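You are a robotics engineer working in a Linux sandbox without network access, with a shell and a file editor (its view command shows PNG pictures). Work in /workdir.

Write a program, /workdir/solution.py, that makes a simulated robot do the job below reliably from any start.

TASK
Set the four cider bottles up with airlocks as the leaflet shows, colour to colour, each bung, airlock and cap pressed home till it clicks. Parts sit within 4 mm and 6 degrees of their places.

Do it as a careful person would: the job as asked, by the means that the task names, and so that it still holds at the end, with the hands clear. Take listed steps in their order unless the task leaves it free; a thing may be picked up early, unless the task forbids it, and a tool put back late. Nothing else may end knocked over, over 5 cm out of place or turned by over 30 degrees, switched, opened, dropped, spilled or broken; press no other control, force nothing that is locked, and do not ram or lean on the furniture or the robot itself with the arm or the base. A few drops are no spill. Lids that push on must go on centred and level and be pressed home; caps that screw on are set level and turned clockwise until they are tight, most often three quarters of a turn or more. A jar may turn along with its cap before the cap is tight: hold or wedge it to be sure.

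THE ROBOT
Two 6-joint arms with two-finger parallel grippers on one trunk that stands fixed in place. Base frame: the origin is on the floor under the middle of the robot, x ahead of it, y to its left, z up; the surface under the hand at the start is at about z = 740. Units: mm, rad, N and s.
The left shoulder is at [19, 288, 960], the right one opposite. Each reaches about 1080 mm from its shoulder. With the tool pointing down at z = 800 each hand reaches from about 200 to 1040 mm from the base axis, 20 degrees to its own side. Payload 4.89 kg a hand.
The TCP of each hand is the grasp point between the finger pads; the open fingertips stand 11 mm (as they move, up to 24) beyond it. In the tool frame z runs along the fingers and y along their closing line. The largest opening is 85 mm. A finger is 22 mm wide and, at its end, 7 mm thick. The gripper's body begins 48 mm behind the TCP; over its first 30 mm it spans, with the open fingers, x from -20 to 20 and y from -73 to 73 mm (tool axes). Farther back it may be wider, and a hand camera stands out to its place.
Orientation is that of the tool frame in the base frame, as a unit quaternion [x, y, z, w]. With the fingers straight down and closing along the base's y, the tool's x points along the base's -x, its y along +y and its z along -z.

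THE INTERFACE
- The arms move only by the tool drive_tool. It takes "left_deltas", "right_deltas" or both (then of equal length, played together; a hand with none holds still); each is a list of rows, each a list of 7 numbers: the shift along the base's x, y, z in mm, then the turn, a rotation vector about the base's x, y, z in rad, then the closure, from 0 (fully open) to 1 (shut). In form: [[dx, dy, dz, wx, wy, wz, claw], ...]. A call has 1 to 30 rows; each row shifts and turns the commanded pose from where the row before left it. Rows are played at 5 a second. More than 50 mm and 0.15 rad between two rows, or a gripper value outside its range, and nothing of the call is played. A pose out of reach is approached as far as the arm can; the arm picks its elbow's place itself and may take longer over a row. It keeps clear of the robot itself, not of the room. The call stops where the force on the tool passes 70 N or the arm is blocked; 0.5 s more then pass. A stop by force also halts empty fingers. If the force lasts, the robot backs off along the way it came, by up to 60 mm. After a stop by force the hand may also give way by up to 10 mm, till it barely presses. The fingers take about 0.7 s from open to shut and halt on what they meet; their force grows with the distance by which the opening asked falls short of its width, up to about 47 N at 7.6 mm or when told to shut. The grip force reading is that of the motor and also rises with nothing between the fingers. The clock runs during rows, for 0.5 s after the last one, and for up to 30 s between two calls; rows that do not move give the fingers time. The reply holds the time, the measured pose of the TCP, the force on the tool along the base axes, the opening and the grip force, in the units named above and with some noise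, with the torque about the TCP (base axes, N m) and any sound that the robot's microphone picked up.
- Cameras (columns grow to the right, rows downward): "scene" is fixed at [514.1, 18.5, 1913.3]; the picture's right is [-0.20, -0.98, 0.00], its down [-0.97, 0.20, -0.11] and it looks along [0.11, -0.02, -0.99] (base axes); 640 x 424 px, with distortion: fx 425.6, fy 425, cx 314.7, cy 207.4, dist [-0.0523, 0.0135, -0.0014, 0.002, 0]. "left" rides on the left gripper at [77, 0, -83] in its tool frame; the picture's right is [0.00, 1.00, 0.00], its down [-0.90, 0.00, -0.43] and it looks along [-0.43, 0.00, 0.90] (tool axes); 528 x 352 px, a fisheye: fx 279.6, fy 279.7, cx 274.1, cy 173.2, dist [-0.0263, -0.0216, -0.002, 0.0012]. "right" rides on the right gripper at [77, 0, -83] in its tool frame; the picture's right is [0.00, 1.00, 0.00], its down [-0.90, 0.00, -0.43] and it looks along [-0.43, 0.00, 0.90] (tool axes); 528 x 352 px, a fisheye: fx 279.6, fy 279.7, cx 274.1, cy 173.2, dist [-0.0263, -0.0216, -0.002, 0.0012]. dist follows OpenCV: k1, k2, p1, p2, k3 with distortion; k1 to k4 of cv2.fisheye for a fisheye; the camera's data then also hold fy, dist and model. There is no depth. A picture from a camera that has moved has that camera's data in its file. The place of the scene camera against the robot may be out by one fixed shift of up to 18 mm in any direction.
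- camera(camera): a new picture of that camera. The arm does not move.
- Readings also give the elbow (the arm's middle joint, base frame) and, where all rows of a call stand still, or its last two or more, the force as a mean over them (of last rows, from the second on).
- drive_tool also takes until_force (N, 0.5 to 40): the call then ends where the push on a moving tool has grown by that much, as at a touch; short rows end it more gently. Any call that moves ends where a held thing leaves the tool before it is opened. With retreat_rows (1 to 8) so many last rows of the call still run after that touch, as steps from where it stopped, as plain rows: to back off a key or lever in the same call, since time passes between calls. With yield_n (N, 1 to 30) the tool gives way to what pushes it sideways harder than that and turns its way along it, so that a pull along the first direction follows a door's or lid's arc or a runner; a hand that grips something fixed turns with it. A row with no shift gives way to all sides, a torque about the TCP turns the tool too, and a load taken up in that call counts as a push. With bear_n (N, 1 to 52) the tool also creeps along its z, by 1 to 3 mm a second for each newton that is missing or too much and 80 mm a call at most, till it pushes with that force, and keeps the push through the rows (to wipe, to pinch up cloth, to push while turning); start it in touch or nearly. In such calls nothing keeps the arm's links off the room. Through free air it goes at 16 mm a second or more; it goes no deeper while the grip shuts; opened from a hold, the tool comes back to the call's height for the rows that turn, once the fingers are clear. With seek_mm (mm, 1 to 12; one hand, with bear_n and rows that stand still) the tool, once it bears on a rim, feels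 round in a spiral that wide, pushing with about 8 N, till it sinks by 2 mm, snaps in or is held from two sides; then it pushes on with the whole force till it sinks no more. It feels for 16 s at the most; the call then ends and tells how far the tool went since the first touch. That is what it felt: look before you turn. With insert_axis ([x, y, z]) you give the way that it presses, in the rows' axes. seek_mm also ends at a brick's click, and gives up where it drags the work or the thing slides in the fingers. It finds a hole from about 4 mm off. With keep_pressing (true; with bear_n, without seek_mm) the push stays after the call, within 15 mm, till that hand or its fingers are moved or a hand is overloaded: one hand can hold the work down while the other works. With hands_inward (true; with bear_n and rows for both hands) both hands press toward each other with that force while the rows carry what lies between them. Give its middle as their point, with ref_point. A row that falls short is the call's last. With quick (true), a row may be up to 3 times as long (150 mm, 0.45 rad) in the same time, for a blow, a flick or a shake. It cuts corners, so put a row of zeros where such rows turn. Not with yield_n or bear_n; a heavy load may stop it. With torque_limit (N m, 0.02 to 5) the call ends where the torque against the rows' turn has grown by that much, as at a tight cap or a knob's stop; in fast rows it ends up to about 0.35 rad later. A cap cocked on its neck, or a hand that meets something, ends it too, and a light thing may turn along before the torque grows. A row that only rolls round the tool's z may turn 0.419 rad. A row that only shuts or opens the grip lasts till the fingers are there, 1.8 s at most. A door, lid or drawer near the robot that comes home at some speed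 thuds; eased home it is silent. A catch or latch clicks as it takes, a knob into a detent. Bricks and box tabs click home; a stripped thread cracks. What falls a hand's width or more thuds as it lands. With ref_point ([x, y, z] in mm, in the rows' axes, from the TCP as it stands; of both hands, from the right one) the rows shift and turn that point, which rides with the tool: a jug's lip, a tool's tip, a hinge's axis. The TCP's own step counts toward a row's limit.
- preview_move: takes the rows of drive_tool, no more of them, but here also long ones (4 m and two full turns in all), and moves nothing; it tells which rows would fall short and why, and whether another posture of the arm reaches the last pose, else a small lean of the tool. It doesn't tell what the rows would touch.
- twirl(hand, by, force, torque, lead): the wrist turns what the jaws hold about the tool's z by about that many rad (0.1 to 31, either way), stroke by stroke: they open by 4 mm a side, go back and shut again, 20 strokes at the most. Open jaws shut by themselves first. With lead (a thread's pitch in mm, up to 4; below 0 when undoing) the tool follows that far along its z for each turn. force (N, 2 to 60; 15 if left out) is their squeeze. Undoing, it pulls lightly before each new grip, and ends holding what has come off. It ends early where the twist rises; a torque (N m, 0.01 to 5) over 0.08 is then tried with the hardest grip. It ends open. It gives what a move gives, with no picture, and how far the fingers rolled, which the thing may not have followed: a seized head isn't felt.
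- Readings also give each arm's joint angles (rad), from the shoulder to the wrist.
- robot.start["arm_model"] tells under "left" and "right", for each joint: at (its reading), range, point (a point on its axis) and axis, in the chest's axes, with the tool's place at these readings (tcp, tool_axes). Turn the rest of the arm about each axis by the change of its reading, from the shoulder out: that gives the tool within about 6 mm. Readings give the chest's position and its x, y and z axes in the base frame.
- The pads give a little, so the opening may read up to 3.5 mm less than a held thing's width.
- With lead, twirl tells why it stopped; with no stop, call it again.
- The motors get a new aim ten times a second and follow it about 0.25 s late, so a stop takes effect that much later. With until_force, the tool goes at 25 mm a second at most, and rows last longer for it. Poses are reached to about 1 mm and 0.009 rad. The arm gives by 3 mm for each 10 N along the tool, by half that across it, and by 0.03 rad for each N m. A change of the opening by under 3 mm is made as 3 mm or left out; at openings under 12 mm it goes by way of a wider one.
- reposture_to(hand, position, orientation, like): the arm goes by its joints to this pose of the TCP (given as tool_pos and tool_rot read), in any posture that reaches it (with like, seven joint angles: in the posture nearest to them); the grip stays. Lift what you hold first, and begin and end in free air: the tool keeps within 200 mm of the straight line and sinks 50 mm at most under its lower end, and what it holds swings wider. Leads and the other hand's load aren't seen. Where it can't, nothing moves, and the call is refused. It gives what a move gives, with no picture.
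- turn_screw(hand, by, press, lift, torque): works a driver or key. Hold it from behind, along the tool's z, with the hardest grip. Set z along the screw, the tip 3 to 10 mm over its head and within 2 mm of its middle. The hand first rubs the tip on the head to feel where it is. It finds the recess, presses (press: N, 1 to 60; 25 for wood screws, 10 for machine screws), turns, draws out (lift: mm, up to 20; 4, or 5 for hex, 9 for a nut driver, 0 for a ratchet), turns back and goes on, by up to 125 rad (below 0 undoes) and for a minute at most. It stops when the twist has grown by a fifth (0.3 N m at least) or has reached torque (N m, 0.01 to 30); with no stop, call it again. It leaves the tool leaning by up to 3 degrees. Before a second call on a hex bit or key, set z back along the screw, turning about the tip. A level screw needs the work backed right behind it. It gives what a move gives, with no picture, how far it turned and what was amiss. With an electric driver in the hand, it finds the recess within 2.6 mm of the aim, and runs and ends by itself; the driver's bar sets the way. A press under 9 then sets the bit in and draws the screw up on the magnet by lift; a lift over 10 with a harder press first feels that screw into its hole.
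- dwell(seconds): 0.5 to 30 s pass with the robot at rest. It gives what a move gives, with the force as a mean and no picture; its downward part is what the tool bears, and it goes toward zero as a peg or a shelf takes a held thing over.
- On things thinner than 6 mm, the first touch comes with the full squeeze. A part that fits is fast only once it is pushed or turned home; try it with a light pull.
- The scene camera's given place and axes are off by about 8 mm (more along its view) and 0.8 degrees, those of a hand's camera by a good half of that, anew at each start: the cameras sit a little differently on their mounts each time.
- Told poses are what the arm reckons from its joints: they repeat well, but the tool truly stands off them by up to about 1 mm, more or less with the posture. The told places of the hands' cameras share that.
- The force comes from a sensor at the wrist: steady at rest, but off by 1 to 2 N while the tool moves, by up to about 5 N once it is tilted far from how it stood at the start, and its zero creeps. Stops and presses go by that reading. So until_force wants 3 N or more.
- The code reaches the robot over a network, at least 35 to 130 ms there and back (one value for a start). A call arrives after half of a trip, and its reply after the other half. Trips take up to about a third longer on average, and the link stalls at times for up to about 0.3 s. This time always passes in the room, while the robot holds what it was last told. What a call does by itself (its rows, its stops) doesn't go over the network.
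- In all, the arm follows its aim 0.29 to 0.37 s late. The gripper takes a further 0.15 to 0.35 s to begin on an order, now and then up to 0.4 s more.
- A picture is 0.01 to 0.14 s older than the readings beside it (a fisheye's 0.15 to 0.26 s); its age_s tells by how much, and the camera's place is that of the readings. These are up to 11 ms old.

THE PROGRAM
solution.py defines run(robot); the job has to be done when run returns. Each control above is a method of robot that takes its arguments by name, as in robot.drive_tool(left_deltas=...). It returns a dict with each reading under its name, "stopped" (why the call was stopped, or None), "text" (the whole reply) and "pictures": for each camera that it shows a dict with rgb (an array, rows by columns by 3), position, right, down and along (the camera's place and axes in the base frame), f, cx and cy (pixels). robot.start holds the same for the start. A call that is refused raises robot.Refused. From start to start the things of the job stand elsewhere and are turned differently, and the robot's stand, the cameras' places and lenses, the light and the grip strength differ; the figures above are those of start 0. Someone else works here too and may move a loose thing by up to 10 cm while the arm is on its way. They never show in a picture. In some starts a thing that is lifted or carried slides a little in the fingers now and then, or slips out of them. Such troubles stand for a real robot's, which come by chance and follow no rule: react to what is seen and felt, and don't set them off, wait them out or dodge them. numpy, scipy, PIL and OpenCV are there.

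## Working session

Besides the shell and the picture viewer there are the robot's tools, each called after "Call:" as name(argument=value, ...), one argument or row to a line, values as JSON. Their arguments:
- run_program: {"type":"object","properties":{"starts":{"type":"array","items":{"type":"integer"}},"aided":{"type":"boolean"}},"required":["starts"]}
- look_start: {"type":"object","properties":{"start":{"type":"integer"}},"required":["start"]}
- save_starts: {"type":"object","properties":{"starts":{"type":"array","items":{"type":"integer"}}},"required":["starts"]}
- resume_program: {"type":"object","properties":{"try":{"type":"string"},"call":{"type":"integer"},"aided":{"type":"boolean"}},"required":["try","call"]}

Start 0 reads:
t: 0.0
left_tool_pos: [545.5, 129.9, 1085.0]
left_tool_rot: [0.0, 1.0, 0.0, 0.0]
left_contact_force: [0.0, 0.0, 0.0]
left_ft_torque: [0.0, 0.0, 0.0]
left_width: 85.3
left_finger_force: 0.1
left_joint angles: [0.298, 0.143, 0.0, 1.564, 1.709, 1.571, 0.3]
left_elbow: [115.9, 395.0, 1381.0]
right_tool_pos: [689.1, -360.5, 1048.5]
right_tool_rot: [0.0, 1.0, -0.002, 0.001]
right_contact_force: [0.0, 0.0, 0.0]
right_ft_torque: [0.0, 0.0, 0.0]
right_width: 85.3
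right_finger_force: 0.1
right_joint angles: [-0.119, 0.316, 0.0, 1.443, 1.761, 1.574, -0.119]
right_elbow: [192.0, -429.2, 1363.9]
chest position: [-0.1, -0.1, 960.0]
chest axes: [[1.0, 0.0, 0.0], [0.0, 1.0, 0.0], [0.0, 0.0, 1.0]]
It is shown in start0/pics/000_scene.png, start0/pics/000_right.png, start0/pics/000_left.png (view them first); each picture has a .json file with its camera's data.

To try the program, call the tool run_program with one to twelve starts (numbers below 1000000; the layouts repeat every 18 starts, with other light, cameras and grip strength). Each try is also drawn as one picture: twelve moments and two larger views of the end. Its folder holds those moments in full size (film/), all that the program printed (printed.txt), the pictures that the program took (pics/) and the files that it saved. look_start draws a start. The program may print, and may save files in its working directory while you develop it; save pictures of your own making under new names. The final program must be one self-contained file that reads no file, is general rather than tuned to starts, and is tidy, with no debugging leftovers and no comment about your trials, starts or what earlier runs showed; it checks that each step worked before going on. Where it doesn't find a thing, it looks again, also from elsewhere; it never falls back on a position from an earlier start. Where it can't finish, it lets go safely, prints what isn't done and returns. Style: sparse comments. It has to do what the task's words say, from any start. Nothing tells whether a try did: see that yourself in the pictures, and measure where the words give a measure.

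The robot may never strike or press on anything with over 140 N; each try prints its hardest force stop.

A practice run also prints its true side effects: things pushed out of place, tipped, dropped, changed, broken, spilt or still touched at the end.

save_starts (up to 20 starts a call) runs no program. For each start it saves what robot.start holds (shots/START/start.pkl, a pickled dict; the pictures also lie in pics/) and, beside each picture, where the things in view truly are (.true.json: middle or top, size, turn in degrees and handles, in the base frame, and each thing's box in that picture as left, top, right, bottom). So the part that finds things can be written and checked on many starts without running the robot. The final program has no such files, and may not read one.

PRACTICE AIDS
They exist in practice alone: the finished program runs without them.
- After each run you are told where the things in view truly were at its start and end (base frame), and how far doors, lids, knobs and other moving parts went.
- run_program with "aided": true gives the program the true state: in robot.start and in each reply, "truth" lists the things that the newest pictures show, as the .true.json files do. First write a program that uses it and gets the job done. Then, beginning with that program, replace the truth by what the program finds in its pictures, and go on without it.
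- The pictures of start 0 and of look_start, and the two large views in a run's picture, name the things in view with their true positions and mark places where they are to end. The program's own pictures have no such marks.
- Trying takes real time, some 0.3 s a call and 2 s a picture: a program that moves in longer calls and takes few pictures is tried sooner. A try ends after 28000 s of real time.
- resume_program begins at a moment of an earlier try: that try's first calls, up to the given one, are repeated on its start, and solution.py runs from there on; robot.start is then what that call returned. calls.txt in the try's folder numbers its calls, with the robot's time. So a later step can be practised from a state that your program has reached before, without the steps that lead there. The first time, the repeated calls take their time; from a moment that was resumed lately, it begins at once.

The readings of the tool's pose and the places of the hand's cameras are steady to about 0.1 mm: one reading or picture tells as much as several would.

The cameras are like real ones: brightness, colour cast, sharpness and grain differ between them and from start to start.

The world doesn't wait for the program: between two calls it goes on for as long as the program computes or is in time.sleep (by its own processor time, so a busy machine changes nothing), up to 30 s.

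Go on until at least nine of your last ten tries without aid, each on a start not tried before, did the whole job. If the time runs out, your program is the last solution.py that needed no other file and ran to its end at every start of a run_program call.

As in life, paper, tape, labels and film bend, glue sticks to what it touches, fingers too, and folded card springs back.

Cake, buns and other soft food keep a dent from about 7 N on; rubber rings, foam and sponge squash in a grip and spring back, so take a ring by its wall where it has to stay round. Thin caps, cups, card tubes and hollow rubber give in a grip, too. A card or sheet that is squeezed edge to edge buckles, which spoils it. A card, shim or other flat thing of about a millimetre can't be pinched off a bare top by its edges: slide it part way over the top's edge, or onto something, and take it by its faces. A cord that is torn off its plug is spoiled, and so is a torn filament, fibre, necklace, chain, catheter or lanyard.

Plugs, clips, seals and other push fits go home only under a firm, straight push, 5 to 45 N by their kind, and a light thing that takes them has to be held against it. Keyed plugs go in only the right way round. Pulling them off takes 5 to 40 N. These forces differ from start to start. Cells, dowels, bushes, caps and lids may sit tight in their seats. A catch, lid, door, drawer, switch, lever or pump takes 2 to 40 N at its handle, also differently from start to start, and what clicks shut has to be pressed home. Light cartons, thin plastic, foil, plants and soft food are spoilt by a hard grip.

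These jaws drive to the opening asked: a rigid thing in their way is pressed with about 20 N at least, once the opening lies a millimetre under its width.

```bash
cd /workdir && ls -laR . | head -50 && cat start0/pics/*.json; nproc; python3 -c "import cv2, numpy, scipy, sys; print(cv2.__version__, numpy.__version__, scipy.__version__, sys.version)"
```

```text
.:
total 16
drwxr-xr-x  4 agent agent 4096 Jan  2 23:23 .
drwxr-xr-x 22 root  root  4096 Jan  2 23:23 ..
drwxr-xr-x  2 agent agent 4096 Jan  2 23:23 pics
drwxr-xr-x  3 agent agent 4096 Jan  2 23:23 start0

./pics:
total 8
drwxr-xr-x 2 agent agent 4096 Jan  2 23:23 .
drwxr-xr-x 4 agent agent 4096 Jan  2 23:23 ..

./start0:
total 12
drwxr-xr-x 3 agent agent 4096 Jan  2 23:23 .
drwxr-xr-x 4 agent agent 4096 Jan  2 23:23 ..
drwxr-xr-x 2 agent agent 4096 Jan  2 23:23 pics

./start0/pics:
total 984
drwxr-xr-x 2 agent agent   4096 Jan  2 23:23 .
drwxr-xr-x 3 agent agent   4096 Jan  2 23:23 ..
-rw-r--r-- 1 agent agent    271 Jan  1  1970 000_left.json
-rw-r--r-- 1 agent agent 277827 Jan  1  1970 000_left.png
-rw-r--r-- 1 agent agent    273 Jan  1  1970 000_right.json
-rw-r--r-- 1 agent agent 322328 Jan  1  1970 000_right.png
-rw-r--r-- 1 agent agent    274 Jan  1  1970 000_scene.json
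-rw-r--r-- 1 agent agent 385016 Jan  1  1970 000_scene.png
{"position": [468.4, 129.9, 1167.3], "right": [-0.0008, 1.0, -0.0008], "down": [0.9029, 0.001, 0.4297], "along": [0.4297, -0.0004, -0.9029], "f": 279.6, "cx": 274.1, "cy": 173.2, "fy": 279.7, "dist": [-0.0263, -0.0216, -0.002, 0.0012], "model": "fisheye", "age_s": 0.211}{"position": [610.9, -359.9, 1131.6], "right": [-0.0002, 1.0, -0.0028], "down": [0.9023, 0.0014, 0.4311], "along": [0.4311, -0.0025, -0.9023], "f": 279.6, "cx": 274.1, "cy": 173.2, "fy": 279.7, "dist": [-0.0263, -0.0216, -0.002, 0.0012], "model": "fisheye", "age_s": 0.183}{"position": [514.1, 18.5, 1913.3], "right": [-0.2044, -0.9789, 0.0], "down": [-0.9729, 0.2031, -0.1107], "along": [0.1084, -0.0226, -0.9938], "f": 425.6, "cx": 314.7, "cy": 207.4, "fy": 425.0, "dist": [-0.0523, 0.0135, -0.0014, 0.002, 0], "model": "radial", "age_s": 0.049}2
4.12.0 2.3.5 1.16.1 3.13.15 (main, Aug  5 2026, 12:25:43) [GCC 15.3.0]
```

View /workdir/start0/pics/000_scene.png

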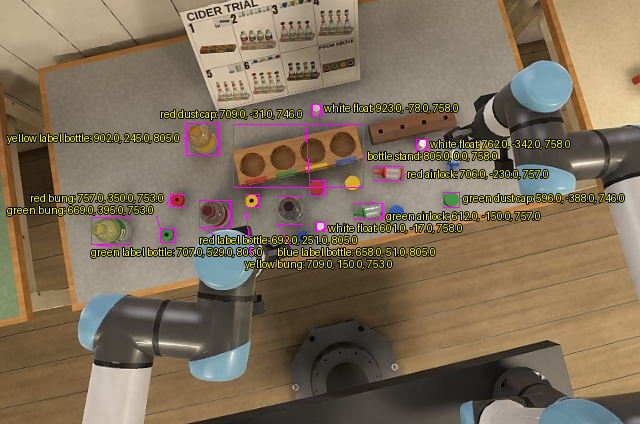

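View /workdir/start0/pics/000_right.png

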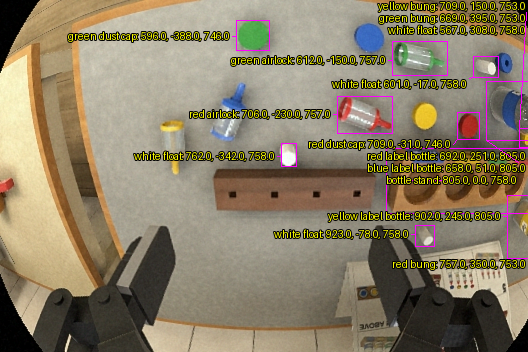

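View /workdir/start0/pics/000_left.png

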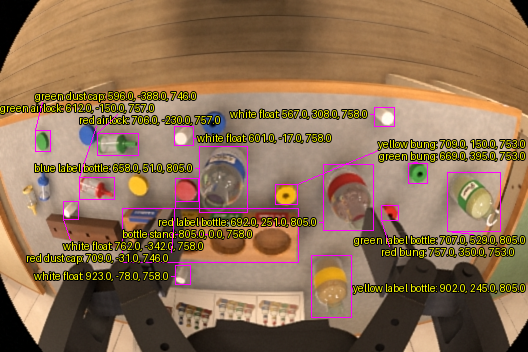

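Call:
save_starts(
  starts=[0,1,2,3,4,5,6,7,8,9,10,11,12,13,14,15,16,17],
)

```text
shots/0: start.pkl, pics/000_scene.true.json, pics/000_right.true.json, pics/000_left.true.json
shots/1: start.pkl, pics/000_scene.true.json, pics/000_right.true.json, pics/000_left.true.json
shots/2: start.pkl, pics/000_scene.true.json, pics/000_right.true.json, pics/000_left.true.json
shots/3: start.pkl, pics/000_scene.true.json, pics/000_right.true.json, pics/000_left.true.json
shots/4: start.pkl, pics/000_scene.true.json, pics/000_right.true.json, pics/000_left.true.json
shots/5: start.pkl, pics/000_scene.true.json, pics/000_right.true.json, pics/000_left.true.json
shots/6: start.pkl, pics/000_scene.true.json, pics/000_right.true.json, pics/000_left.true.json
shots/7: start.pkl, pics/000_scene.true.json, pics/000_right.true.json, pics/000_left.true.json
shots/8: start.pkl, pics/000_scene.true.json, pics/000_right.true.json, pics/000_left.true.json
shots/9: start.pkl, pics/000_scene.true.json, pics/000_right.true.json, pics/000_left.true.json
shots/10: start.pkl, pics/000_scene.true.json, pics/000_right.true.json, pics/000_left.true.json
shots/11: start.pkl, pics/000_scene.true.json, pics/000_right.true.json, pics/000_left.true.json
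shots/12: start.pkl, pics/000_scene.true.json, pics/000_right.true.json, pics/000_left.true.json
shots/13: start.pkl, pics/000_scene.true.json, pics/000_right.true.json, pics/000_left.true.json
shots/14: start.pkl, pics/000_scene.true.json, pics/000_right.true.json, pics/000_left.true.json
shots/15: start.pkl, pics/000_scene.true.json, pics/000_right.true.json, pics/000_left.true.json
shots/16: start.pkl, pics/000_scene.true.json, pics/000_right.true.json, pics/000_left.true.json
shots/17: start.pkl, pics/000_scene.true.json, pics/000_right.true.json, pics/000_left.true.json
```

```bash
cd /workdir && ls -la shots/0 shots/0/pics; cat shots/0/pics/000_scene.true.json; echo; python3 -c "
import pickle
s=pickle.load(open('shots/0/start.pkl','rb'))
for k,v in s.items():
    if k=='pictures':
        for c,p in v.items():
            print(c,{a:(b if a!='rgb' else b.shape) for a,b in p.items()})
    else: print(k,':',v)
"
```

```text
shots/0:
total 1904
drwxr-xr-x  3 agent agent    4096 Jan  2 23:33 .
drwxr-xr-x 20 agent agent    4096 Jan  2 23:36 ..
drwxr-xr-x  2 agent agent    4096 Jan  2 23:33 pics
-rw-r--r--  1 agent agent 1934179 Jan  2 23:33 start.pkl

shots/0/pics:
total 964
drwxr-xr-x 2 agent agent   4096 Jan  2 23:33 .
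drwxr-xr-x 3 agent agent   4096 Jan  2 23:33 ..
-rw-r--r-- 1 agent agent    271 Jan  1  1970 000_left.json
-rw-r--r-- 1 agent agent 261388 Jan  1  1970 000_left.png
-rw-r--r-- 1 agent agent   2774 Jan  1  1970 000_left.true.json
-rw-r--r-- 1 agent agent    273 Jan  1  1970 000_right.json
-rw-r--r-- 1 agent agent 314303 Jan  1  1970 000_right.png
-rw-r--r-- 1 agent agent   2741 Jan  1  1970 000_right.true.json
-rw-r--r-- 1 agent agent    274 Jan  1  1970 000_scene.json
-rw-r--r-- 1 agent agent 374752 Jan  1  1970 000_scene.png
-rw-r--r-- 1 agent agent   2750 Jan  1  1970 000_scene.true.json
{"time_s": 0.0, "things": [{"name": "bottle stand", "centre": [805.0, 0.0, 758.0], "size": [344.0, 96.0, 36.0], "yaw": -90.0, "tilt": 0, "foot_top_z": [740.0, 776.0], "box": [233, 124, 363, 187]}, {"name": "red label bottle", "centre": [692.0, 251.0, 805.0], "size": [66.0, 66.0, 130.0], "yaw": 142.0, "tilt": 0, "foot_top_z": [740.0, 870.0], "box": [199, 200, 230, 227]}, {"name": "white float", "centre": [601.0, -17.0, 758.0], "size": [21.0, 21.0, 36.0], "yaw": -101.0, "tilt": 0, "foot_top_z": [740.0, 776.0], "box": [316, 222, 324, 231]}, {"name": "green label bottle", "centre": [707.0, 529.0, 805.0], "size": [66.0, 66.0, 130.0], "yaw": -41.0, "tilt": 0, "foot_top_z": [740.0, 870.0], "box": [91, 217, 131, 244]}, {"name": "white float", "centre": [567.0, 308.0, 758.0], "size": [21.0, 21.0, 36.0], "yaw": 171.0, "tilt": 0, "foot_top_z": [740.0, 776.0]}, {"name": "yellow label bottle", "centre": [902.0, 245.0, 805.0], "size": [66.0, 66.0, 130.0], "yaw": 31.0, "tilt": 0, "foot_top_z": [740.0, 870.0], "box": [186, 123, 218, 155]}, {"name": "white float", "centre": [923.0, -78.0, 758.0], "size": [21.0, 21.0, 36.0], "yaw": 22.0, "tilt": 0, "foot_top_z": [740.0, 776.0], "box": [312, 104, 320, 116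]}, {"name": "blue label bottle", "centre": [658.0, 51.0, 805.0], "size": [66.0, 66.0, 130.0], "yaw": -92.0, "tilt": 0, "foot_top_z": [740.0, 870.0], "box": [277, 196, 303, 224]}, {"name": "white float", "centre": [762.0, -342.0, 758.0], "size": [21.0, 21.0, 36.0], "yaw": -23.0, "tilt": 0, "foot_top_z": [740.0, 776.0], "box": [416, 139, 426, 150]}, {"name": "red bung", "centre": [757.0, 350.0, 753.0], "size": [36.0, 34.0, 26.0], "yaw": -112.0, "tilt": 0, "foot_top_z": [740.0, 766.0], "box": [170, 194, 185, 206]}, {"name": "red airlock", "centre": [706.0, -230.0, 757.0], "size": [34.0, 34.0, 78.0], "yaw": 72.0, "tilt": 90, "foot_top_z": [740.0, 774.0], "box": [373, 166, 403, 180]}, {"name": "red dust cap", "centre": [709.0, -31.0, 746.0], "size": [41.0, 41.0, 12.0], "yaw": 98.0, "tilt": 0, "foot_top_z": [740.0, 752.0], "box": [309, 180, 324, 195]}, {"name": "green bung", "centre": [669.0, 395.0, 753.0], "size": [36.0, 34.0, 26.0], "yaw": 150.0, "tilt": 0, "foot_top_z": [740.0, 766.0], "box": [160, 228, 174, 242]}, {"name": "green airlock", "centre": [612.0, -150.0, 757.0], "size": [34.0, 34.0, 78.0], "yaw": 88.0, "tilt": 90, "foot_top_z": [740.0, 774.0], "box": [353, 203, 382, 219]}, {"name": "green dust cap", "centre": [596.0, -388.0, 746.0], "size": [41.0, 41.0, 12.0], "yaw": -29.0, "tilt": 0, "foot_top_z": [740.0, 752.0], "box": [443, 192, 459, 207]}, {"name": "yellow bung", "centre": [709.0, 150.0, 753.0], "size": [36.0, 34.0, 26.0], "yaw": 16.0, "tilt": 0, "foot_top_z": [740.0, 766.0], "box": [245, 194, 258, 207]}]}
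stopped : None
text : t: 0.0
left_tool_pos: [545.5, 129.9, 1085.0]
left_tool_rot: [0.0, 1.0, 0.0, 0.0]
left_contact_force: [0.0, 0.0, 0.0]
left_ft_torque: [0.0, 0.0, 0.0]
left_width: 85.3
left_finger_force: 0.1
left_joint angles: [0.298, 0.143, 0.0, 1.564, 1.709, 1.571, 0.3]
left_elbow: [115.9, 395.0, 1381.0]
right_tool_pos: [689.1, -360.5, 1048.5]
right_tool_rot: [0.0, 1.0, -0.002, 0.001]
right_contact_force: [0.0, 0.0, 0.0]
right_ft_torque: [0.0, 0.0, 0.0]
right_width: 85.3
right_finger_force: 0.1
right_joint angles: [-0.119, 0.316, 0.0, 1.443, 1.761, 1.574, -0.119]
right_elbow: [192.0, -429.2, 1363.9]
chest position: [-0.1, -0.1, 960.0]
chest axes: [[1.0, 0.0, 0.0], [0.0, 1.0, 0.0], [0.0, 0.0, 1.0]]
t : 0.0
left_tool_pos : [545.5, 129.9, 1085.0]
left_tool_rot : [0.0, 1.0, 0.0, 0.0]
left_contact_force : [0.0, 0.0, 0.0]
left_ft_torque : [0.0, 0.0, 0.0]
left_width : 85.3
left_finger_force : 0.1
left_joint angles : [0.298, 0.143, 0.0, 1.564, 1.709, 1.571, 0.3]
left_elbow : [115.9, 395.0, 1381.0]
right_tool_pos : [689.1, -360.5, 1048.5]
right_tool_rot : [0.0, 1.0, -0.002, 0.001]
right_contact_force : [0.0, 0.0, 0.0]
right_ft_torque : [0.0, 0.0, 0.0]
right_width : 85.3
right_finger_force : 0.1
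right_joint angles : [-0.119, 0.316, 0.0, 1.443, 1.761, 1.574, -0.119]
right_elbow : [192.0, -429.2, 1363.9]
chest position : [-0.1, -0.1, 960.0]
chest axes : [[1.0, 0.0, 0.0], [0.0, 1.0, 0.0], [0.0, 0.0, 1.0]]
scene {'position': array([ 514.1,   18.5, 1913.3]), 'right': array([-0.2044, -0.9789,  0.    ]), 'down': array([-0.9729,  0.2031, -0.1107]), 'along': array([ 0.1084, -0.0226, -0.9938]), 'f': 425.6, 'cx': 314.7, 'cy': 207.4, 'fy': 425.0, 'dist': array([-0.0523,  0.0135, -0.0014,  0.002 ,  0.    ]), 'model': 'radial', 'age_s': 0.049, 'rgb': (424, 640, 3)}
right {'position': array([ 610.9, -359.9, 1131.6]), 'right': array([-2.0e-04,  1.0e+00, -2.8e-03]), 'down': array([0.9023, 0.0014, 0.4311]), 'along': array([ 0.4311, -0.0025, -0.9023]), 'f': 279.6, 'cx': 274.1, 'cy': 173.2, 'fy': 279.7, 'dist': array([-0.0263, -0.0216, -0.002 ,  0.0012]), 'model': 'fisheye', 'age_s': 0.183, 'rgb': (352, 528, 3)}
left {'position': array([ 468.4,  129.9, 1167.3]), 'right': array([-8.e-04,  1.e+00, -8.e-04]), 'down': array([0.9029, 0.001 , 0.4297]), 'along': array([ 4.297e-01, -4.000e-04, -9.029e-01]), 'f': 279.6, 'cx': 274.1, 'cy': 173.2, 'fy': 279.7, 'dist': array([-0.0263, -0.0216, -0.002 ,  0.0012]), 'model': 'fisheye', 'age_s': 0.211, 'rgb': (352, 528, 3)}
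arm_model : {'left': {'at': [0.29915, 0.14399, 0.0, 1.56399, 1.70798, 1.57027, 0.29967], 'range': [[-2.96706, 2.96706], [-1.65806, 1.95477], [0.0, 0.0], [0.03491, 2.86234], [-1.15192, 4.76475], [-2.96706, 2.96706], [-3.05433, 3.05433]], 'point': [[60.0, 420.0, 0.0], [19.3, 288.1, 0.0], [19.3, 288.1, 0.0], [116.2, 395.3, 420.6], [487.3, 280.9, 367.0], [449.8, 159.5, 367.0], [545.4, 130.0, 267.0]], 'axis': [[0.0, 0.0, -1.0], [0.2948, 0.9556, 0.0], [0.0, 0.0, 0.0], [0.2948, 0.9556, 0.0], [-0.2948, -0.9556, 0.0], [0.9556, -0.2948, 0.0001], [0.0001, 0.0005, 1.0]], 'slides': [False, False, False, False, False, False, False], 'tcp': [545.4, 129.9, 125.0], 'tool_axes': [[-1.0, -0.0005, 0.0001], [-0.0005, 1.0, -0.0005], [-0.0001, -0.0005, -1.0]]}, 'right': {'at': [-0.11851, 0.31625, 0.0, 1.44321, 1.76121, 1.57341, -0.11833], 'range': [[-2.96706, 2.96706], [-1.65806, 1.95477], [0.0, 0.0], [0.03491, 2.86234], [-1.15192, 4.76475], [-2.96706, 2.96706], [-3.05433, 3.05433]], 'point': [[60.0, -420.0, 0.0], [76.3, -283.0, 0.0], [76.3, -283.0, 0.0], [192.1, -428.7, 403.9], [574.4, -474.2, 330.4], [589.5, -348.1, 330.4], [688.9, -360.2, 230.6]], 'axis': [[0.0, 0.0, 1.0], [0.1182, 0.993, 0.0], [0.0, 0.0, 0.0], [0.1182, 0.993, 0.0], [-0.1182, -0.993, 0.0], [-0.993, 0.1182, -0.0017], [0.0013, -0.0028, -1.0]], 'slides': [False, False, False, False, False, False, False], 'tcp': [689.1, -360.6, 88.5], 'tool_axes': [[-1.0, 0.0001, -0.0013], [0.0001, 1.0, -0.0028], [0.0013, -0.0028, -1.0]]}}
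```

```bash
cd /workdir && mkdir -p tmp && python3 -c "
import cv2, numpy as np
ims=[cv2.imread(f'shots/{i}/pics/000_scene.png') for i in range(18)]
print([i.shape for i in ims])
for k in range(3):
    g=ims[6*k:6*k+6]
    cv2.imwrite(f'tmp/scenes{k}.png', np.vstack([np.hstack(g[0:2]),np.hstack(g[2:4]),np.hstack(g[4:6])]))
cv2.imwrite('tmp/leaf.png', cv2.resize(ims[0][0:130,160:380],None,fx=6,fy=6,interpolation=cv2.INTER_CUBIC))
"
```

```text
[(424, 640, 3), (424, 640, 3), (424, 640, 3), (424, 640, 3), (424, 640, 3), (424, 640, 3), (424, 640, 3), (424, 640, 3), (424, 640, 3), (424, 640, 3), (424, 640, 3), (424, 640, 3), (424, 640, 3), (424, 640, 3), (424, 640, 3), (424, 640, 3), (424, 640, 3), (424, 640, 3)]
```

View /workdir/tmp/scenes0.png

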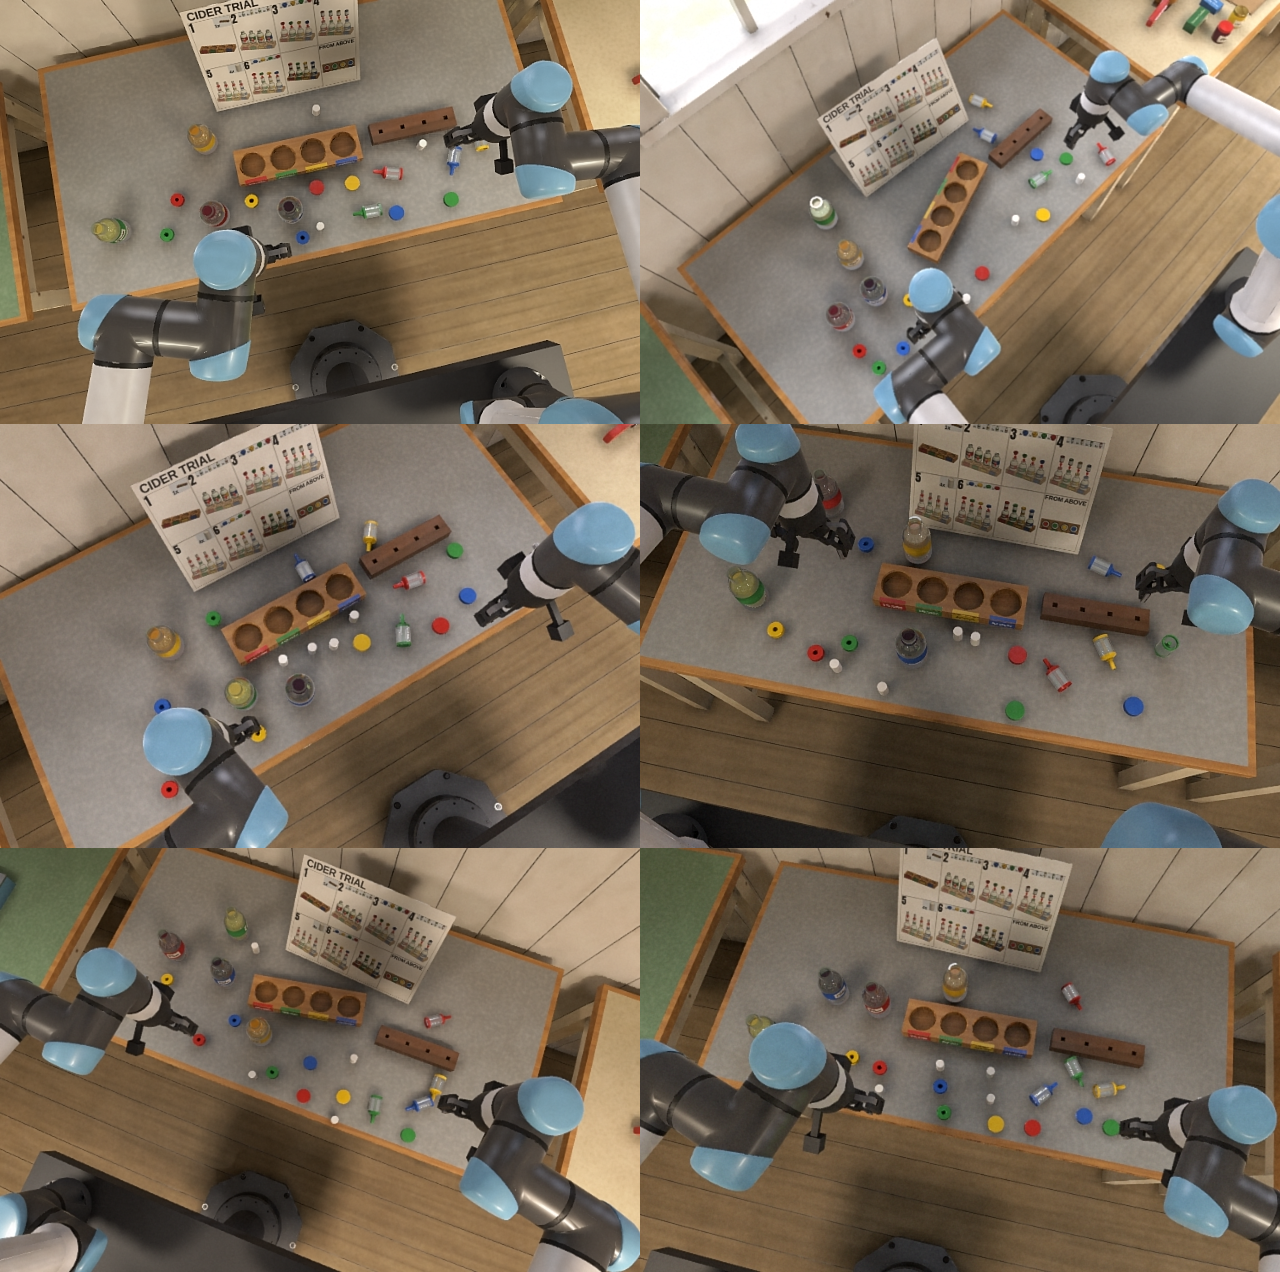

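View /workdir/tmp/scenes1.png

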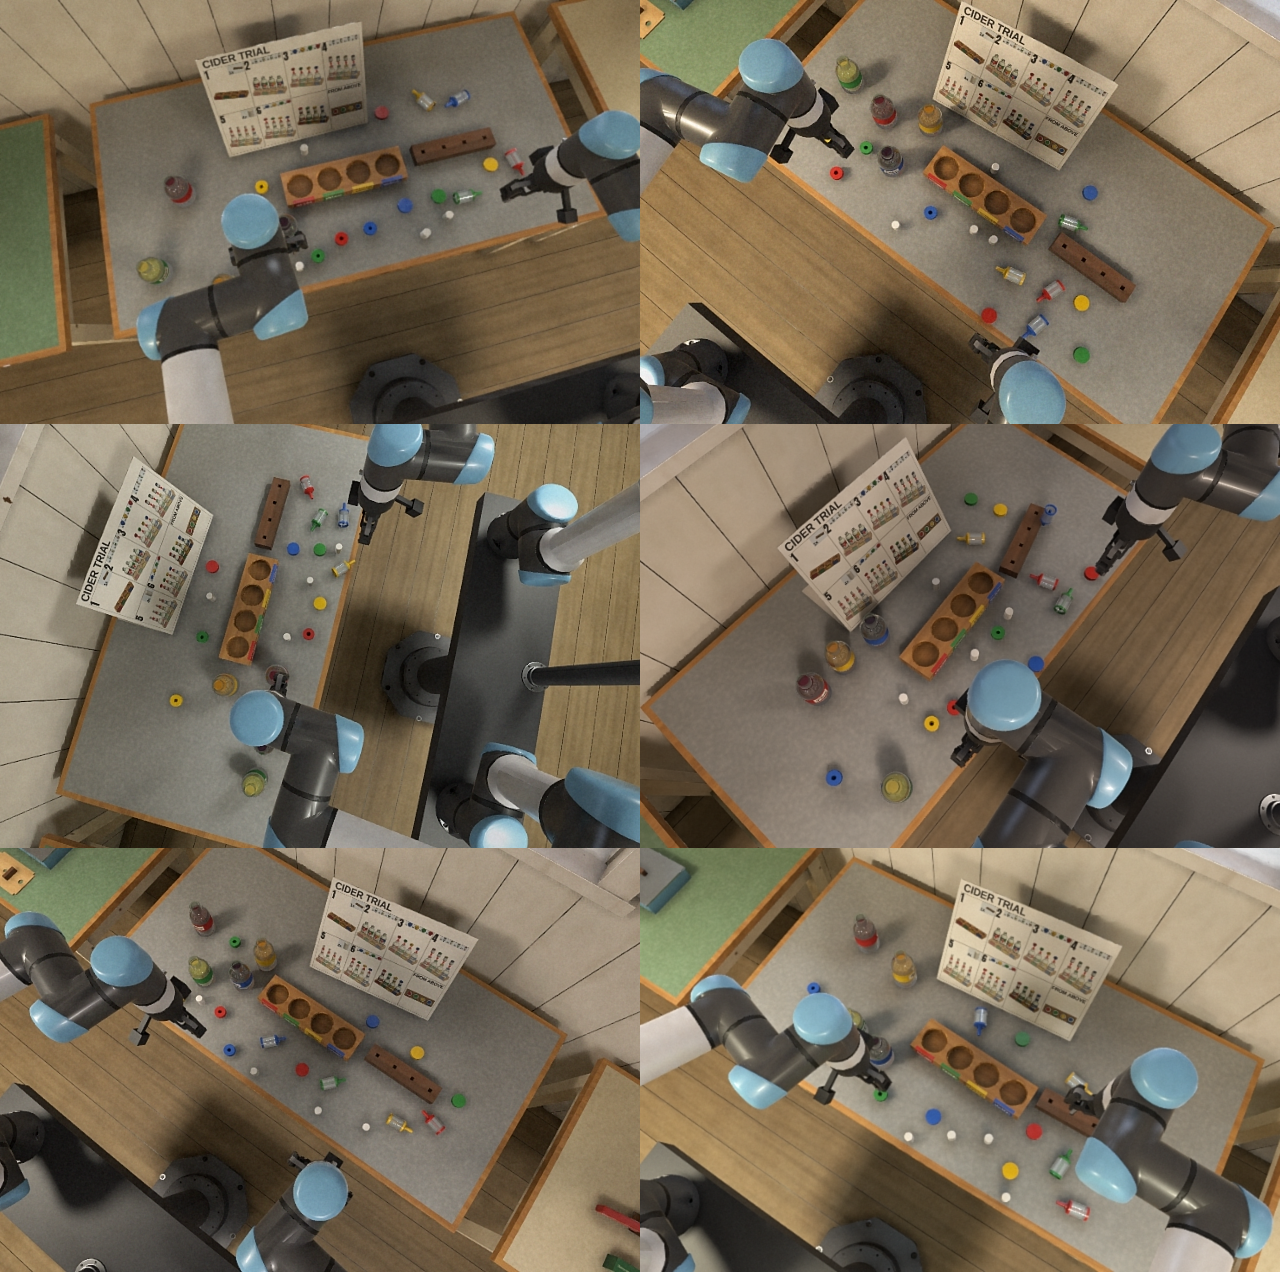

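View /workdir/tmp/scenes2.png

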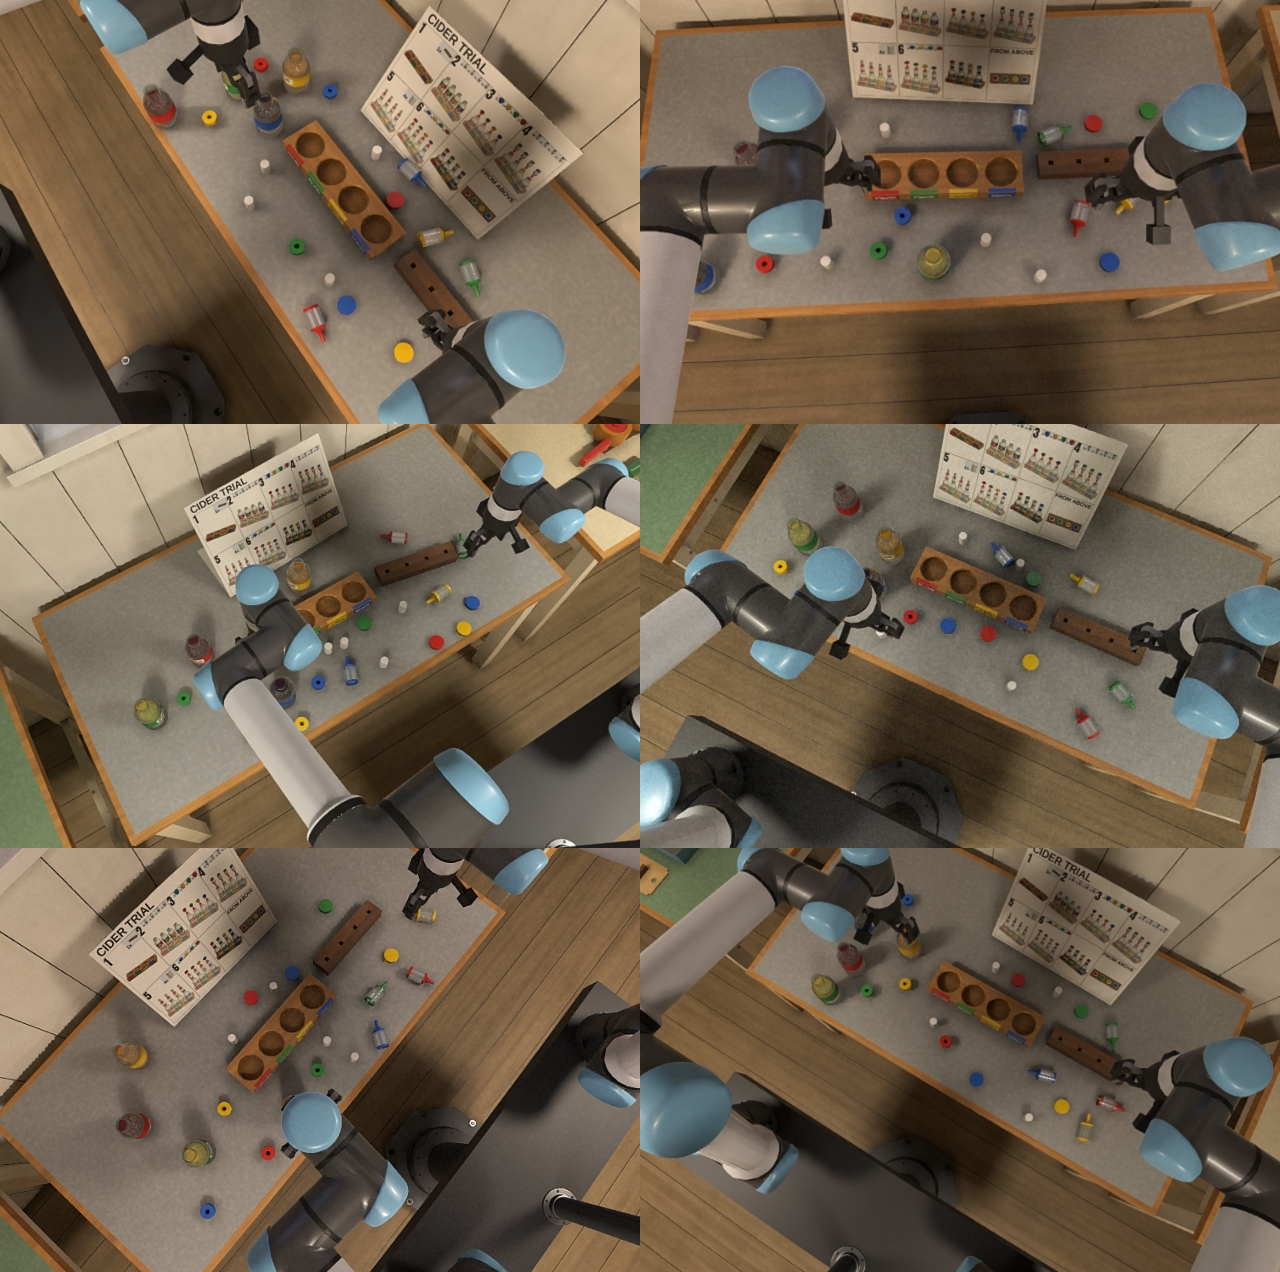

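View /workdir/tmp/leaf.png

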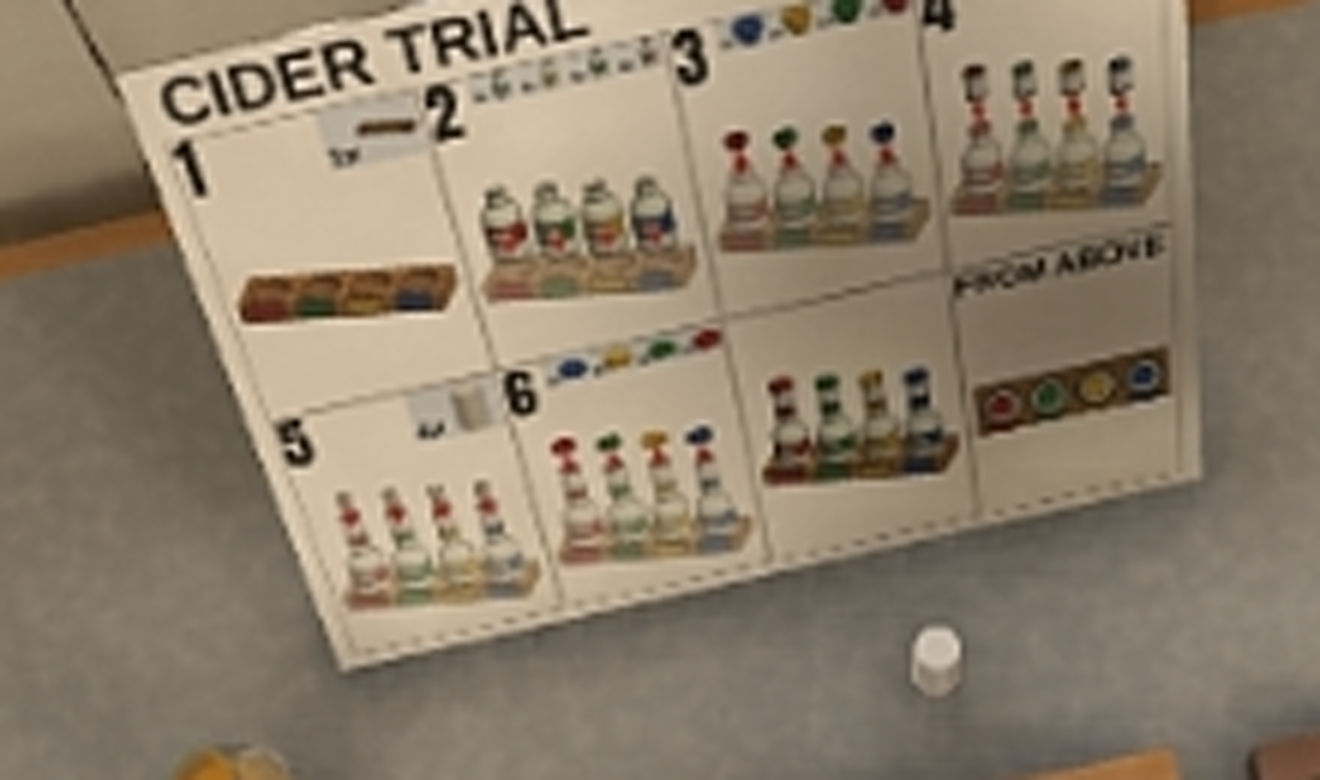

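```bash
cd /workdir && cat > tmp/truth.py <<'E'
import json,pickle,sys
for i in range(18):
    seen={}
    for c in ('scene','left','right'):
        d=json.load(open(f'shots/{i}/pics/000_{c}.true.json'))
        for t in d['things']:
            seen[(t['name'],tuple(t.get('centre',t.get('top',[]))))]=t
    s=pickle.load(open(f'shots/{i}/start.pkl','rb'))
    print('== start',i,len(seen),s['left_tool_pos'],s['left_tool_rot'],s['right_tool_pos'],s['right_tool_rot'], s['chest position'])
    if len(sys.argv)>1 and str(i) not in sys.argv[1:]: continue
    for k in sorted(seen):
        t=seen[k]
        print('  ',t['name'],t.get('centre'),t['size'],t['yaw'],t['tilt'],t['foot_top_z'],{a:b for a,b in t.items() if a not in('name','centre','size','yaw','tilt','foot_top_z','box')} or '')
E
python3 tmp/truth.py 0 1 3 9
```

```text
== start 0 16 [545.5, 129.9, 1085.0] [0.0, 1.0, 0.0, 0.0] [689.1, -360.5, 1048.5] [0.0, 1.0, -0.002, 0.001] [-0.1, -0.1, 960.0]
   blue label bottle [658.0, 51.0, 805.0] [66.0, 66.0, 130.0] -92.0 0 [740.0, 870.0] 
   bottle stand [805.0, 0.0, 758.0] [344.0, 96.0, 36.0] -90.0 0 [740.0, 776.0] 
   green airlock [612.0, -150.0, 757.0] [34.0, 34.0, 78.0] 88.0 90 [740.0, 774.0] 
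   green bung [669.0, 395.0, 753.0] [36.0, 34.0, 26.0] 150.0 0 [740.0, 766.0] 
   green dust cap [596.0, -388.0, 746.0] [41.0, 41.0, 12.0] -29.0 0 [740.0, 752.0] 
   green label bottle [707.0, 529.0, 805.0] [66.0, 66.0, 130.0] -41.0 0 [740.0, 870.0] 
   red airlock [706.0, -230.0, 757.0] [34.0, 34.0, 78.0] 72.0 90 [740.0, 774.0] 
   red bung [757.0, 350.0, 753.0] [36.0, 34.0, 26.0] -112.0 0 [740.0, 766.0] 
   red dust cap [709.0, -31.0, 746.0] [41.0, 41.0, 12.0] 98.0 0 [740.0, 752.0] 
   red label bottle [692.0, 251.0, 805.0] [66.0, 66.0, 130.0] 142.0 0 [740.0, 870.0] 
   white float [567.0, 308.0, 758.0] [21.0, 21.0, 36.0] 171.0 0 [740.0, 776.0] 
   white float [601.0, -17.0, 758.0] [21.0, 21.0, 36.0] -101.0 0 [740.0, 776.0] 
   white float [762.0, -342.0, 758.0] [21.0, 21.0, 36.0] -23.0 0 [740.0, 776.0] 
   white float [923.0, -78.0, 758.0] [21.0, 21.0, 36.0] 22.0 0 [740.0, 776.0] 
   yellow bung [709.0, 150.0, 753.0] [36.0, 34.0, 26.0] 16.0 0 [740.0, 766.0] 
   yellow label bottle [902.0, 245.0, 805.0] [66.0, 66.0, 130.0] 31.0 0 [740.0, 870.0] 
== start 1 16 [604.2, 239.0, 1013.0] [0.0, 1.0, 0.0, 0.001] [686.7, -378.4, 992.9] [0.0, 1.0, -0.001, 0.0] [0.1, -0.1, 960.1]
   blue label bottle [818.0, 281.0, 805.0] [66.0, 66.0, 130.0] -115.0 0 [740.0, 870.0] 
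   bottle stand [861.0, -52.0, 758.0] [344.0, 96.0, 36.0] 109.0 0 [740.0, 776.0] 
   green airlock [731.0, -321.0, 757.0] [34.0, 34.0, 78.0] -100.0 90 [740.0, 774.0] 
   green bung [659.0, 408.0, 753.0] [36.0, 34.0, 26.0] -156.0 0 [740.0, 766.0] 
   green dust cap [722.0, -430.0, 746.0] [41.0, 41.0, 12.0] 155.0 0 [740.0, 752.0] 
   green label bottle [1095.0, 234.0, 805.0] [66.0, 66.0, 130.0] 29.0 0 [740.0, 870.0] 
   red airlock [648.0, -526.0, 757.0] [34.0, 34.0, 78.0] -19.0 90 [740.0, 774.0] 
   red bung [729.0, 416.0, 753.0] [36.0, 34.0, 26.0] 111.0 0 [740.0, 766.0] 
   red dust cap [650.0, 24.0, 746.0] [41.0, 41.0, 12.0] 64.0 0 [740.0, 752.0] 
   red label bottle [828.0, 392.0, 805.0] [66.0, 66.0, 130.0] -60.0 0 [740.0, 870.0] 
   white float [627.0, 111.0, 758.0] [21.0, 21.0, 36.0] -162.0 0 [740.0, 776.0] 
   white float [641.0, 186.0, 758.0] [21.0, 21.0, 36.0] -158.0 0 [740.0, 776.0] 
   white float [644.0, -402.0, 758.0] [21.0, 21.0, 36.0] -69.0 0 [740.0, 776.0] 
   white float [691.0, -159.0, 758.0] [21.0, 21.0, 36.0] 34.0 0 [740.0, 776.0] 
   yellow bung [735.0, 224.0, 753.0] [36.0, 34.0, 26.0] -94.0 0 [740.0, 766.0] 
   yellow label bottle [945.0, 259.0, 805.0] [66.0, 66.0, 130.0] -101.0 0 [740.0, 870.0] 
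== start 2 16 [585.6, 403.7, 985.7] [0.002, 1.0, 0.0, 0.001] [542.7, -142.8, 1036.6] [0.0, 1.0, 0.001, 0.001] [0.0, -0.2, 960.1]
== start 3 16 [631.1, 227.5, 1025.8] [0.0, 1.0, 0.0, 0.0] [652.7, -408.0, 1007.6] [0.0, 1.0, -0.001, -0.001] [-0.1, 0.1, 960.1]
   blue label bottle [554.0, 58.0, 805.0] [66.0, 66.0, 130.0] 134.0 0 [740.0, 870.0] 
   bottle stand [705.0, 0.0, 758.0] [344.0, 96.0, 36.0] -90.0 0 [740.0, 776.0] 
   green airlock [655.0, -482.0, 779.0] [34.0, 34.0, 78.0] -4.0 0 [740.0, 818.0] 
   green bung [550.0, 200.0, 753.0] [36.0, 34.0, 26.0] 127.0 0 [740.0, 766.0] 
   green dust cap [469.0, -183.0, 746.0] [41.0, 41.0, 12.0] -132.0 0 [740.0, 752.0] 
   green label bottle [624.0, 453.0, 805.0] [66.0, 66.0, 130.0] 180.0 0 [740.0, 870.0] 
   red airlock [564.0, -256.0, 757.0] [34.0, 34.0, 78.0] 43.0 90 [740.0, 774.0] 
   red bung [514.0, 268.0, 753.0] [36.0, 34.0, 26.0] -86.0 0 [740.0, 766.0] 
   red dust cap [594.0, -171.0, 746.0] [41.0, 41.0, 12.0] -33.0 0 [740.0, 752.0] 
   red label bottle [904.0, 345.0, 805.0] [66.0, 66.0, 130.0] -137.0 0 [740.0, 870.0] 
   white float [462.0, 103.0, 758.0] [21.0, 21.0, 36.0] 98.0 0 [740.0, 776.0] 
   white float [493.0, 217.0, 758.0] [21.0, 21.0, 36.0] 28.0 0 [740.0, 776.0] 
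   white float [611.0, -73.0, 758.0] [21.0, 21.0, 36.0] -173.0 0 [740.0, 776.0] 
   white float [616.0, -33.0, 758.0] [21.0, 21.0, 36.0] -171.0 0 [740.0, 776.0] 
   yellow bung [550.0, 373.0, 753.0] [36.0, 34.0, 26.0] -151.0 0 [740.0, 766.0] 
   yellow label bottle [814.0, 101.0, 805.0] [66.0, 66.0, 130.0] 104.0 0 [740.0, 870.0] 
== start 4 16 [590.7, 242.8, 1039.5] [0.0, 1.0, 0.0, -0.001] [622.1, -415.4, 1077.9] [0.001, 1.0, 0.0, -0.001] [-0.0, 0.1, 960.0]
== start 5 16 [546.4, 126.1, 1090.6] [0.0, 1.0, 0.0, 0.0] [612.1, -435.2, 1003.7] [0.0, 1.0, 0.0, -0.001] [0.0, -0.0, 960.2]
== start 6 16 [586.9, 325.0, 1038.4] [0.0, 1.0, 0.0, 0.001] [586.8, -227.7, 1026.0] [0.0, 1.0, 0.0, 0.0] [0.0, -0.1, 960.2]
== start 7 16 [682.0, 415.9, 1081.4] [0.0, 1.0, 0.0, 0.0] [548.2, -114.8, 1073.9] [0.0, 1.0, 0.0, 0.001] [-0.1, -0.0, 960.1]
== start 8 16 [618.2, 246.1, 1058.2] [0.0, 1.0, 0.0, 0.0] [520.2, -208.4, 1086.9] [0.0, 1.0, 0.0, 0.0] [-0.0, -0.1, 959.8]
== start 9 16 [533.6, 325.1, 1065.5] [-0.001, 1.0, 0.0, 0.0] [550.7, -104.1, 1087.3] [0.001, 1.0, 0.001, 0.0] [0.1, -0.1, 959.9]
   blue label bottle [909.0, 265.0, 805.0] [66.0, 66.0, 130.0] 79.0 0 [740.0, 870.0] 
   bottle stand [787.0, 97.0, 758.0] [344.0, 96.0, 36.0] -85.0 0 [740.0, 776.0] 
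   green airlock [593.0, -148.0, 757.0] [34.0, 34.0, 78.0] -80.0 90 [740.0, 774.0] 
   green bung [673.0, 51.0, 753.0] [36.0, 34.0, 26.0] -151.0 0 [740.0, 766.0] 
   green dust cap [1009.0, -246.0, 746.0] [41.0, 41.0, 12.0] -40.0 0 [740.0, 752.0] 
   green label bottle [610.0, 504.0, 805.0] [66.0, 66.0, 130.0] 75.0 0 [740.0, 870.0] 
   red airlock [676.0, -156.0, 757.0] [34.0, 34.0, 78.0] 18.0 90 [740.0, 774.0] 
   red bung [632.0, 277.0, 753.0] [36.0, 34.0, 26.0] 29.0 0 [740.0, 766.0] 
   red dust cap [585.0, -272.0, 746.0] [41.0, 41.0, 12.0] 177.0 0 [740.0, 752.0] 
   red label bottle [918.0, 471.0, 805.0] [66.0, 66.0, 130.0] -89.0 0 [740.0, 870.0] 
   white float [681.0, 138.0, 758.0] [21.0, 21.0, 36.0] 32.0 0 [740.0, 776.0] 
   white float [686.0, -11.0, 758.0] [21.0, 21.0, 36.0] -166.0 0 [740.0, 776.0] 
   white float [741.0, 342.0, 758.0] [21.0, 21.0, 36.0] -60.0 0 [740.0, 776.0] 
   white float [892.0, 49.0, 758.0] [21.0, 21.0, 36.0] 152.0 0 [740.0, 776.0] 
   yellow bung [648.0, 343.0, 753.0] [36.0, 34.0, 26.0] 97.0 0 [740.0, 766.0] 
   yellow label bottle [926.0, 372.0, 805.0] [66.0, 66.0, 130.0] 175.0 0 [740.0, 870.0] 
== start 10 16 [593.7, 105.3, 1089.8] [0.0, 1.0, 0.0, 0.001] [498.2, -332.7, 1038.0] [0.0, 1.0, 0.0, 0.0] [-0.1, 0.0, 960.0]
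== start 11 16 [544.1, 134.3, 1012.5] [0.0, 1.0, 0.0, 0.0] [687.0, -310.2, 1067.4] [0.0, 1.0, 0.0, 0.0] [0.0, -0.0, 959.8]
== start 12 16 [679.4, 277.6, 1068.3] [0.0, 1.0, 0.0, 0.0] [698.9, -293.5, 1013.8] [0.0, 1.0, 0.0, 0.0] [-0.0, -0.0, 960.2]
== start 13 16 [618.2, 269.9, 1082.7] [0.0, 1.0, 0.0, 0.0] [572.2, -177.6, 1089.4] [0.0, 1.0, 0.0, 0.0] [-0.1, 0.0, 960.1]
== start 14 16 [641.3, 333.1, 1020.3] [0.0, 1.0, 0.0, 0.0] [604.3, -254.2, 992.5] [0.0, 1.0, 0.0, 0.0] [0.0, 0.1, 960.0]
== start 15 16 [525.3, 194.6, 992.6] [0.001, 1.0, 0.0, 0.0] [690.4, -334.8, 1038.2] [0.0, 1.0, 0.0, 0.0] [-0.0, 0.0, 960.0]
== start 16 16 [509.1, 235.1, 1042.4] [-0.001, 1.0, 0.0, 0.001] [637.0, -305.4, 999.4] [0.001, 1.0, 0.0, 0.001] [0.2, -0.1, 959.9]
== start 17 16 [663.7, 300.4, 1021.4] [0.0, 1.0, -0.001, 0.0] [596.4, -330.8, 1090.1] [0.0, 1.0, 0.0, -0.001] [-0.0, -0.1, 960.0]
```

Call:
look_start(
  start=1,
)

```text
t: 0.0
left_tool_pos: [604.2, 239.0, 1013.0]
left_tool_rot: [0.0, 1.0, 0.0, 0.001]
left_contact_force: [0.0, 0.0, 0.0]
left_ft_torque: [0.0, 0.0, 0.0]
left_width: 85.1
left_finger_force: 0.0
left_joint angles: [0.086, 0.201, 0.0, 1.686, 1.888, 1.571, 0.086]
left_elbow: [144.0, 405.9, 1376.1]
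right_tool_pos: [686.7, -378.4, 992.9]
right_tool_rot: [0.0, 1.0, -0.001, 0.0]
right_contact_force: [0.0, 0.0, 0.0]
right_ft_torque: [0.0, 0.0, 0.0]
right_width: 85.1
right_finger_force: 0.1
right_joint angles: [-0.148, 0.34, 0.0, 1.557, 1.897, 1.573, -0.148]
right_elbow: [201.9, -434.1, 1361.0]
chest position: [0.1, -0.1, 960.1]
chest axes: [[1.0, 0.0, 0.0], [0.0, 1.0, 0.0], [0.0, 0.0, 1.0]]
pictures: runs/002_start1/pics/000_scene.png, runs/002_start1/pics/000_right.png, runs/002_start1/pics/000_left.png
```

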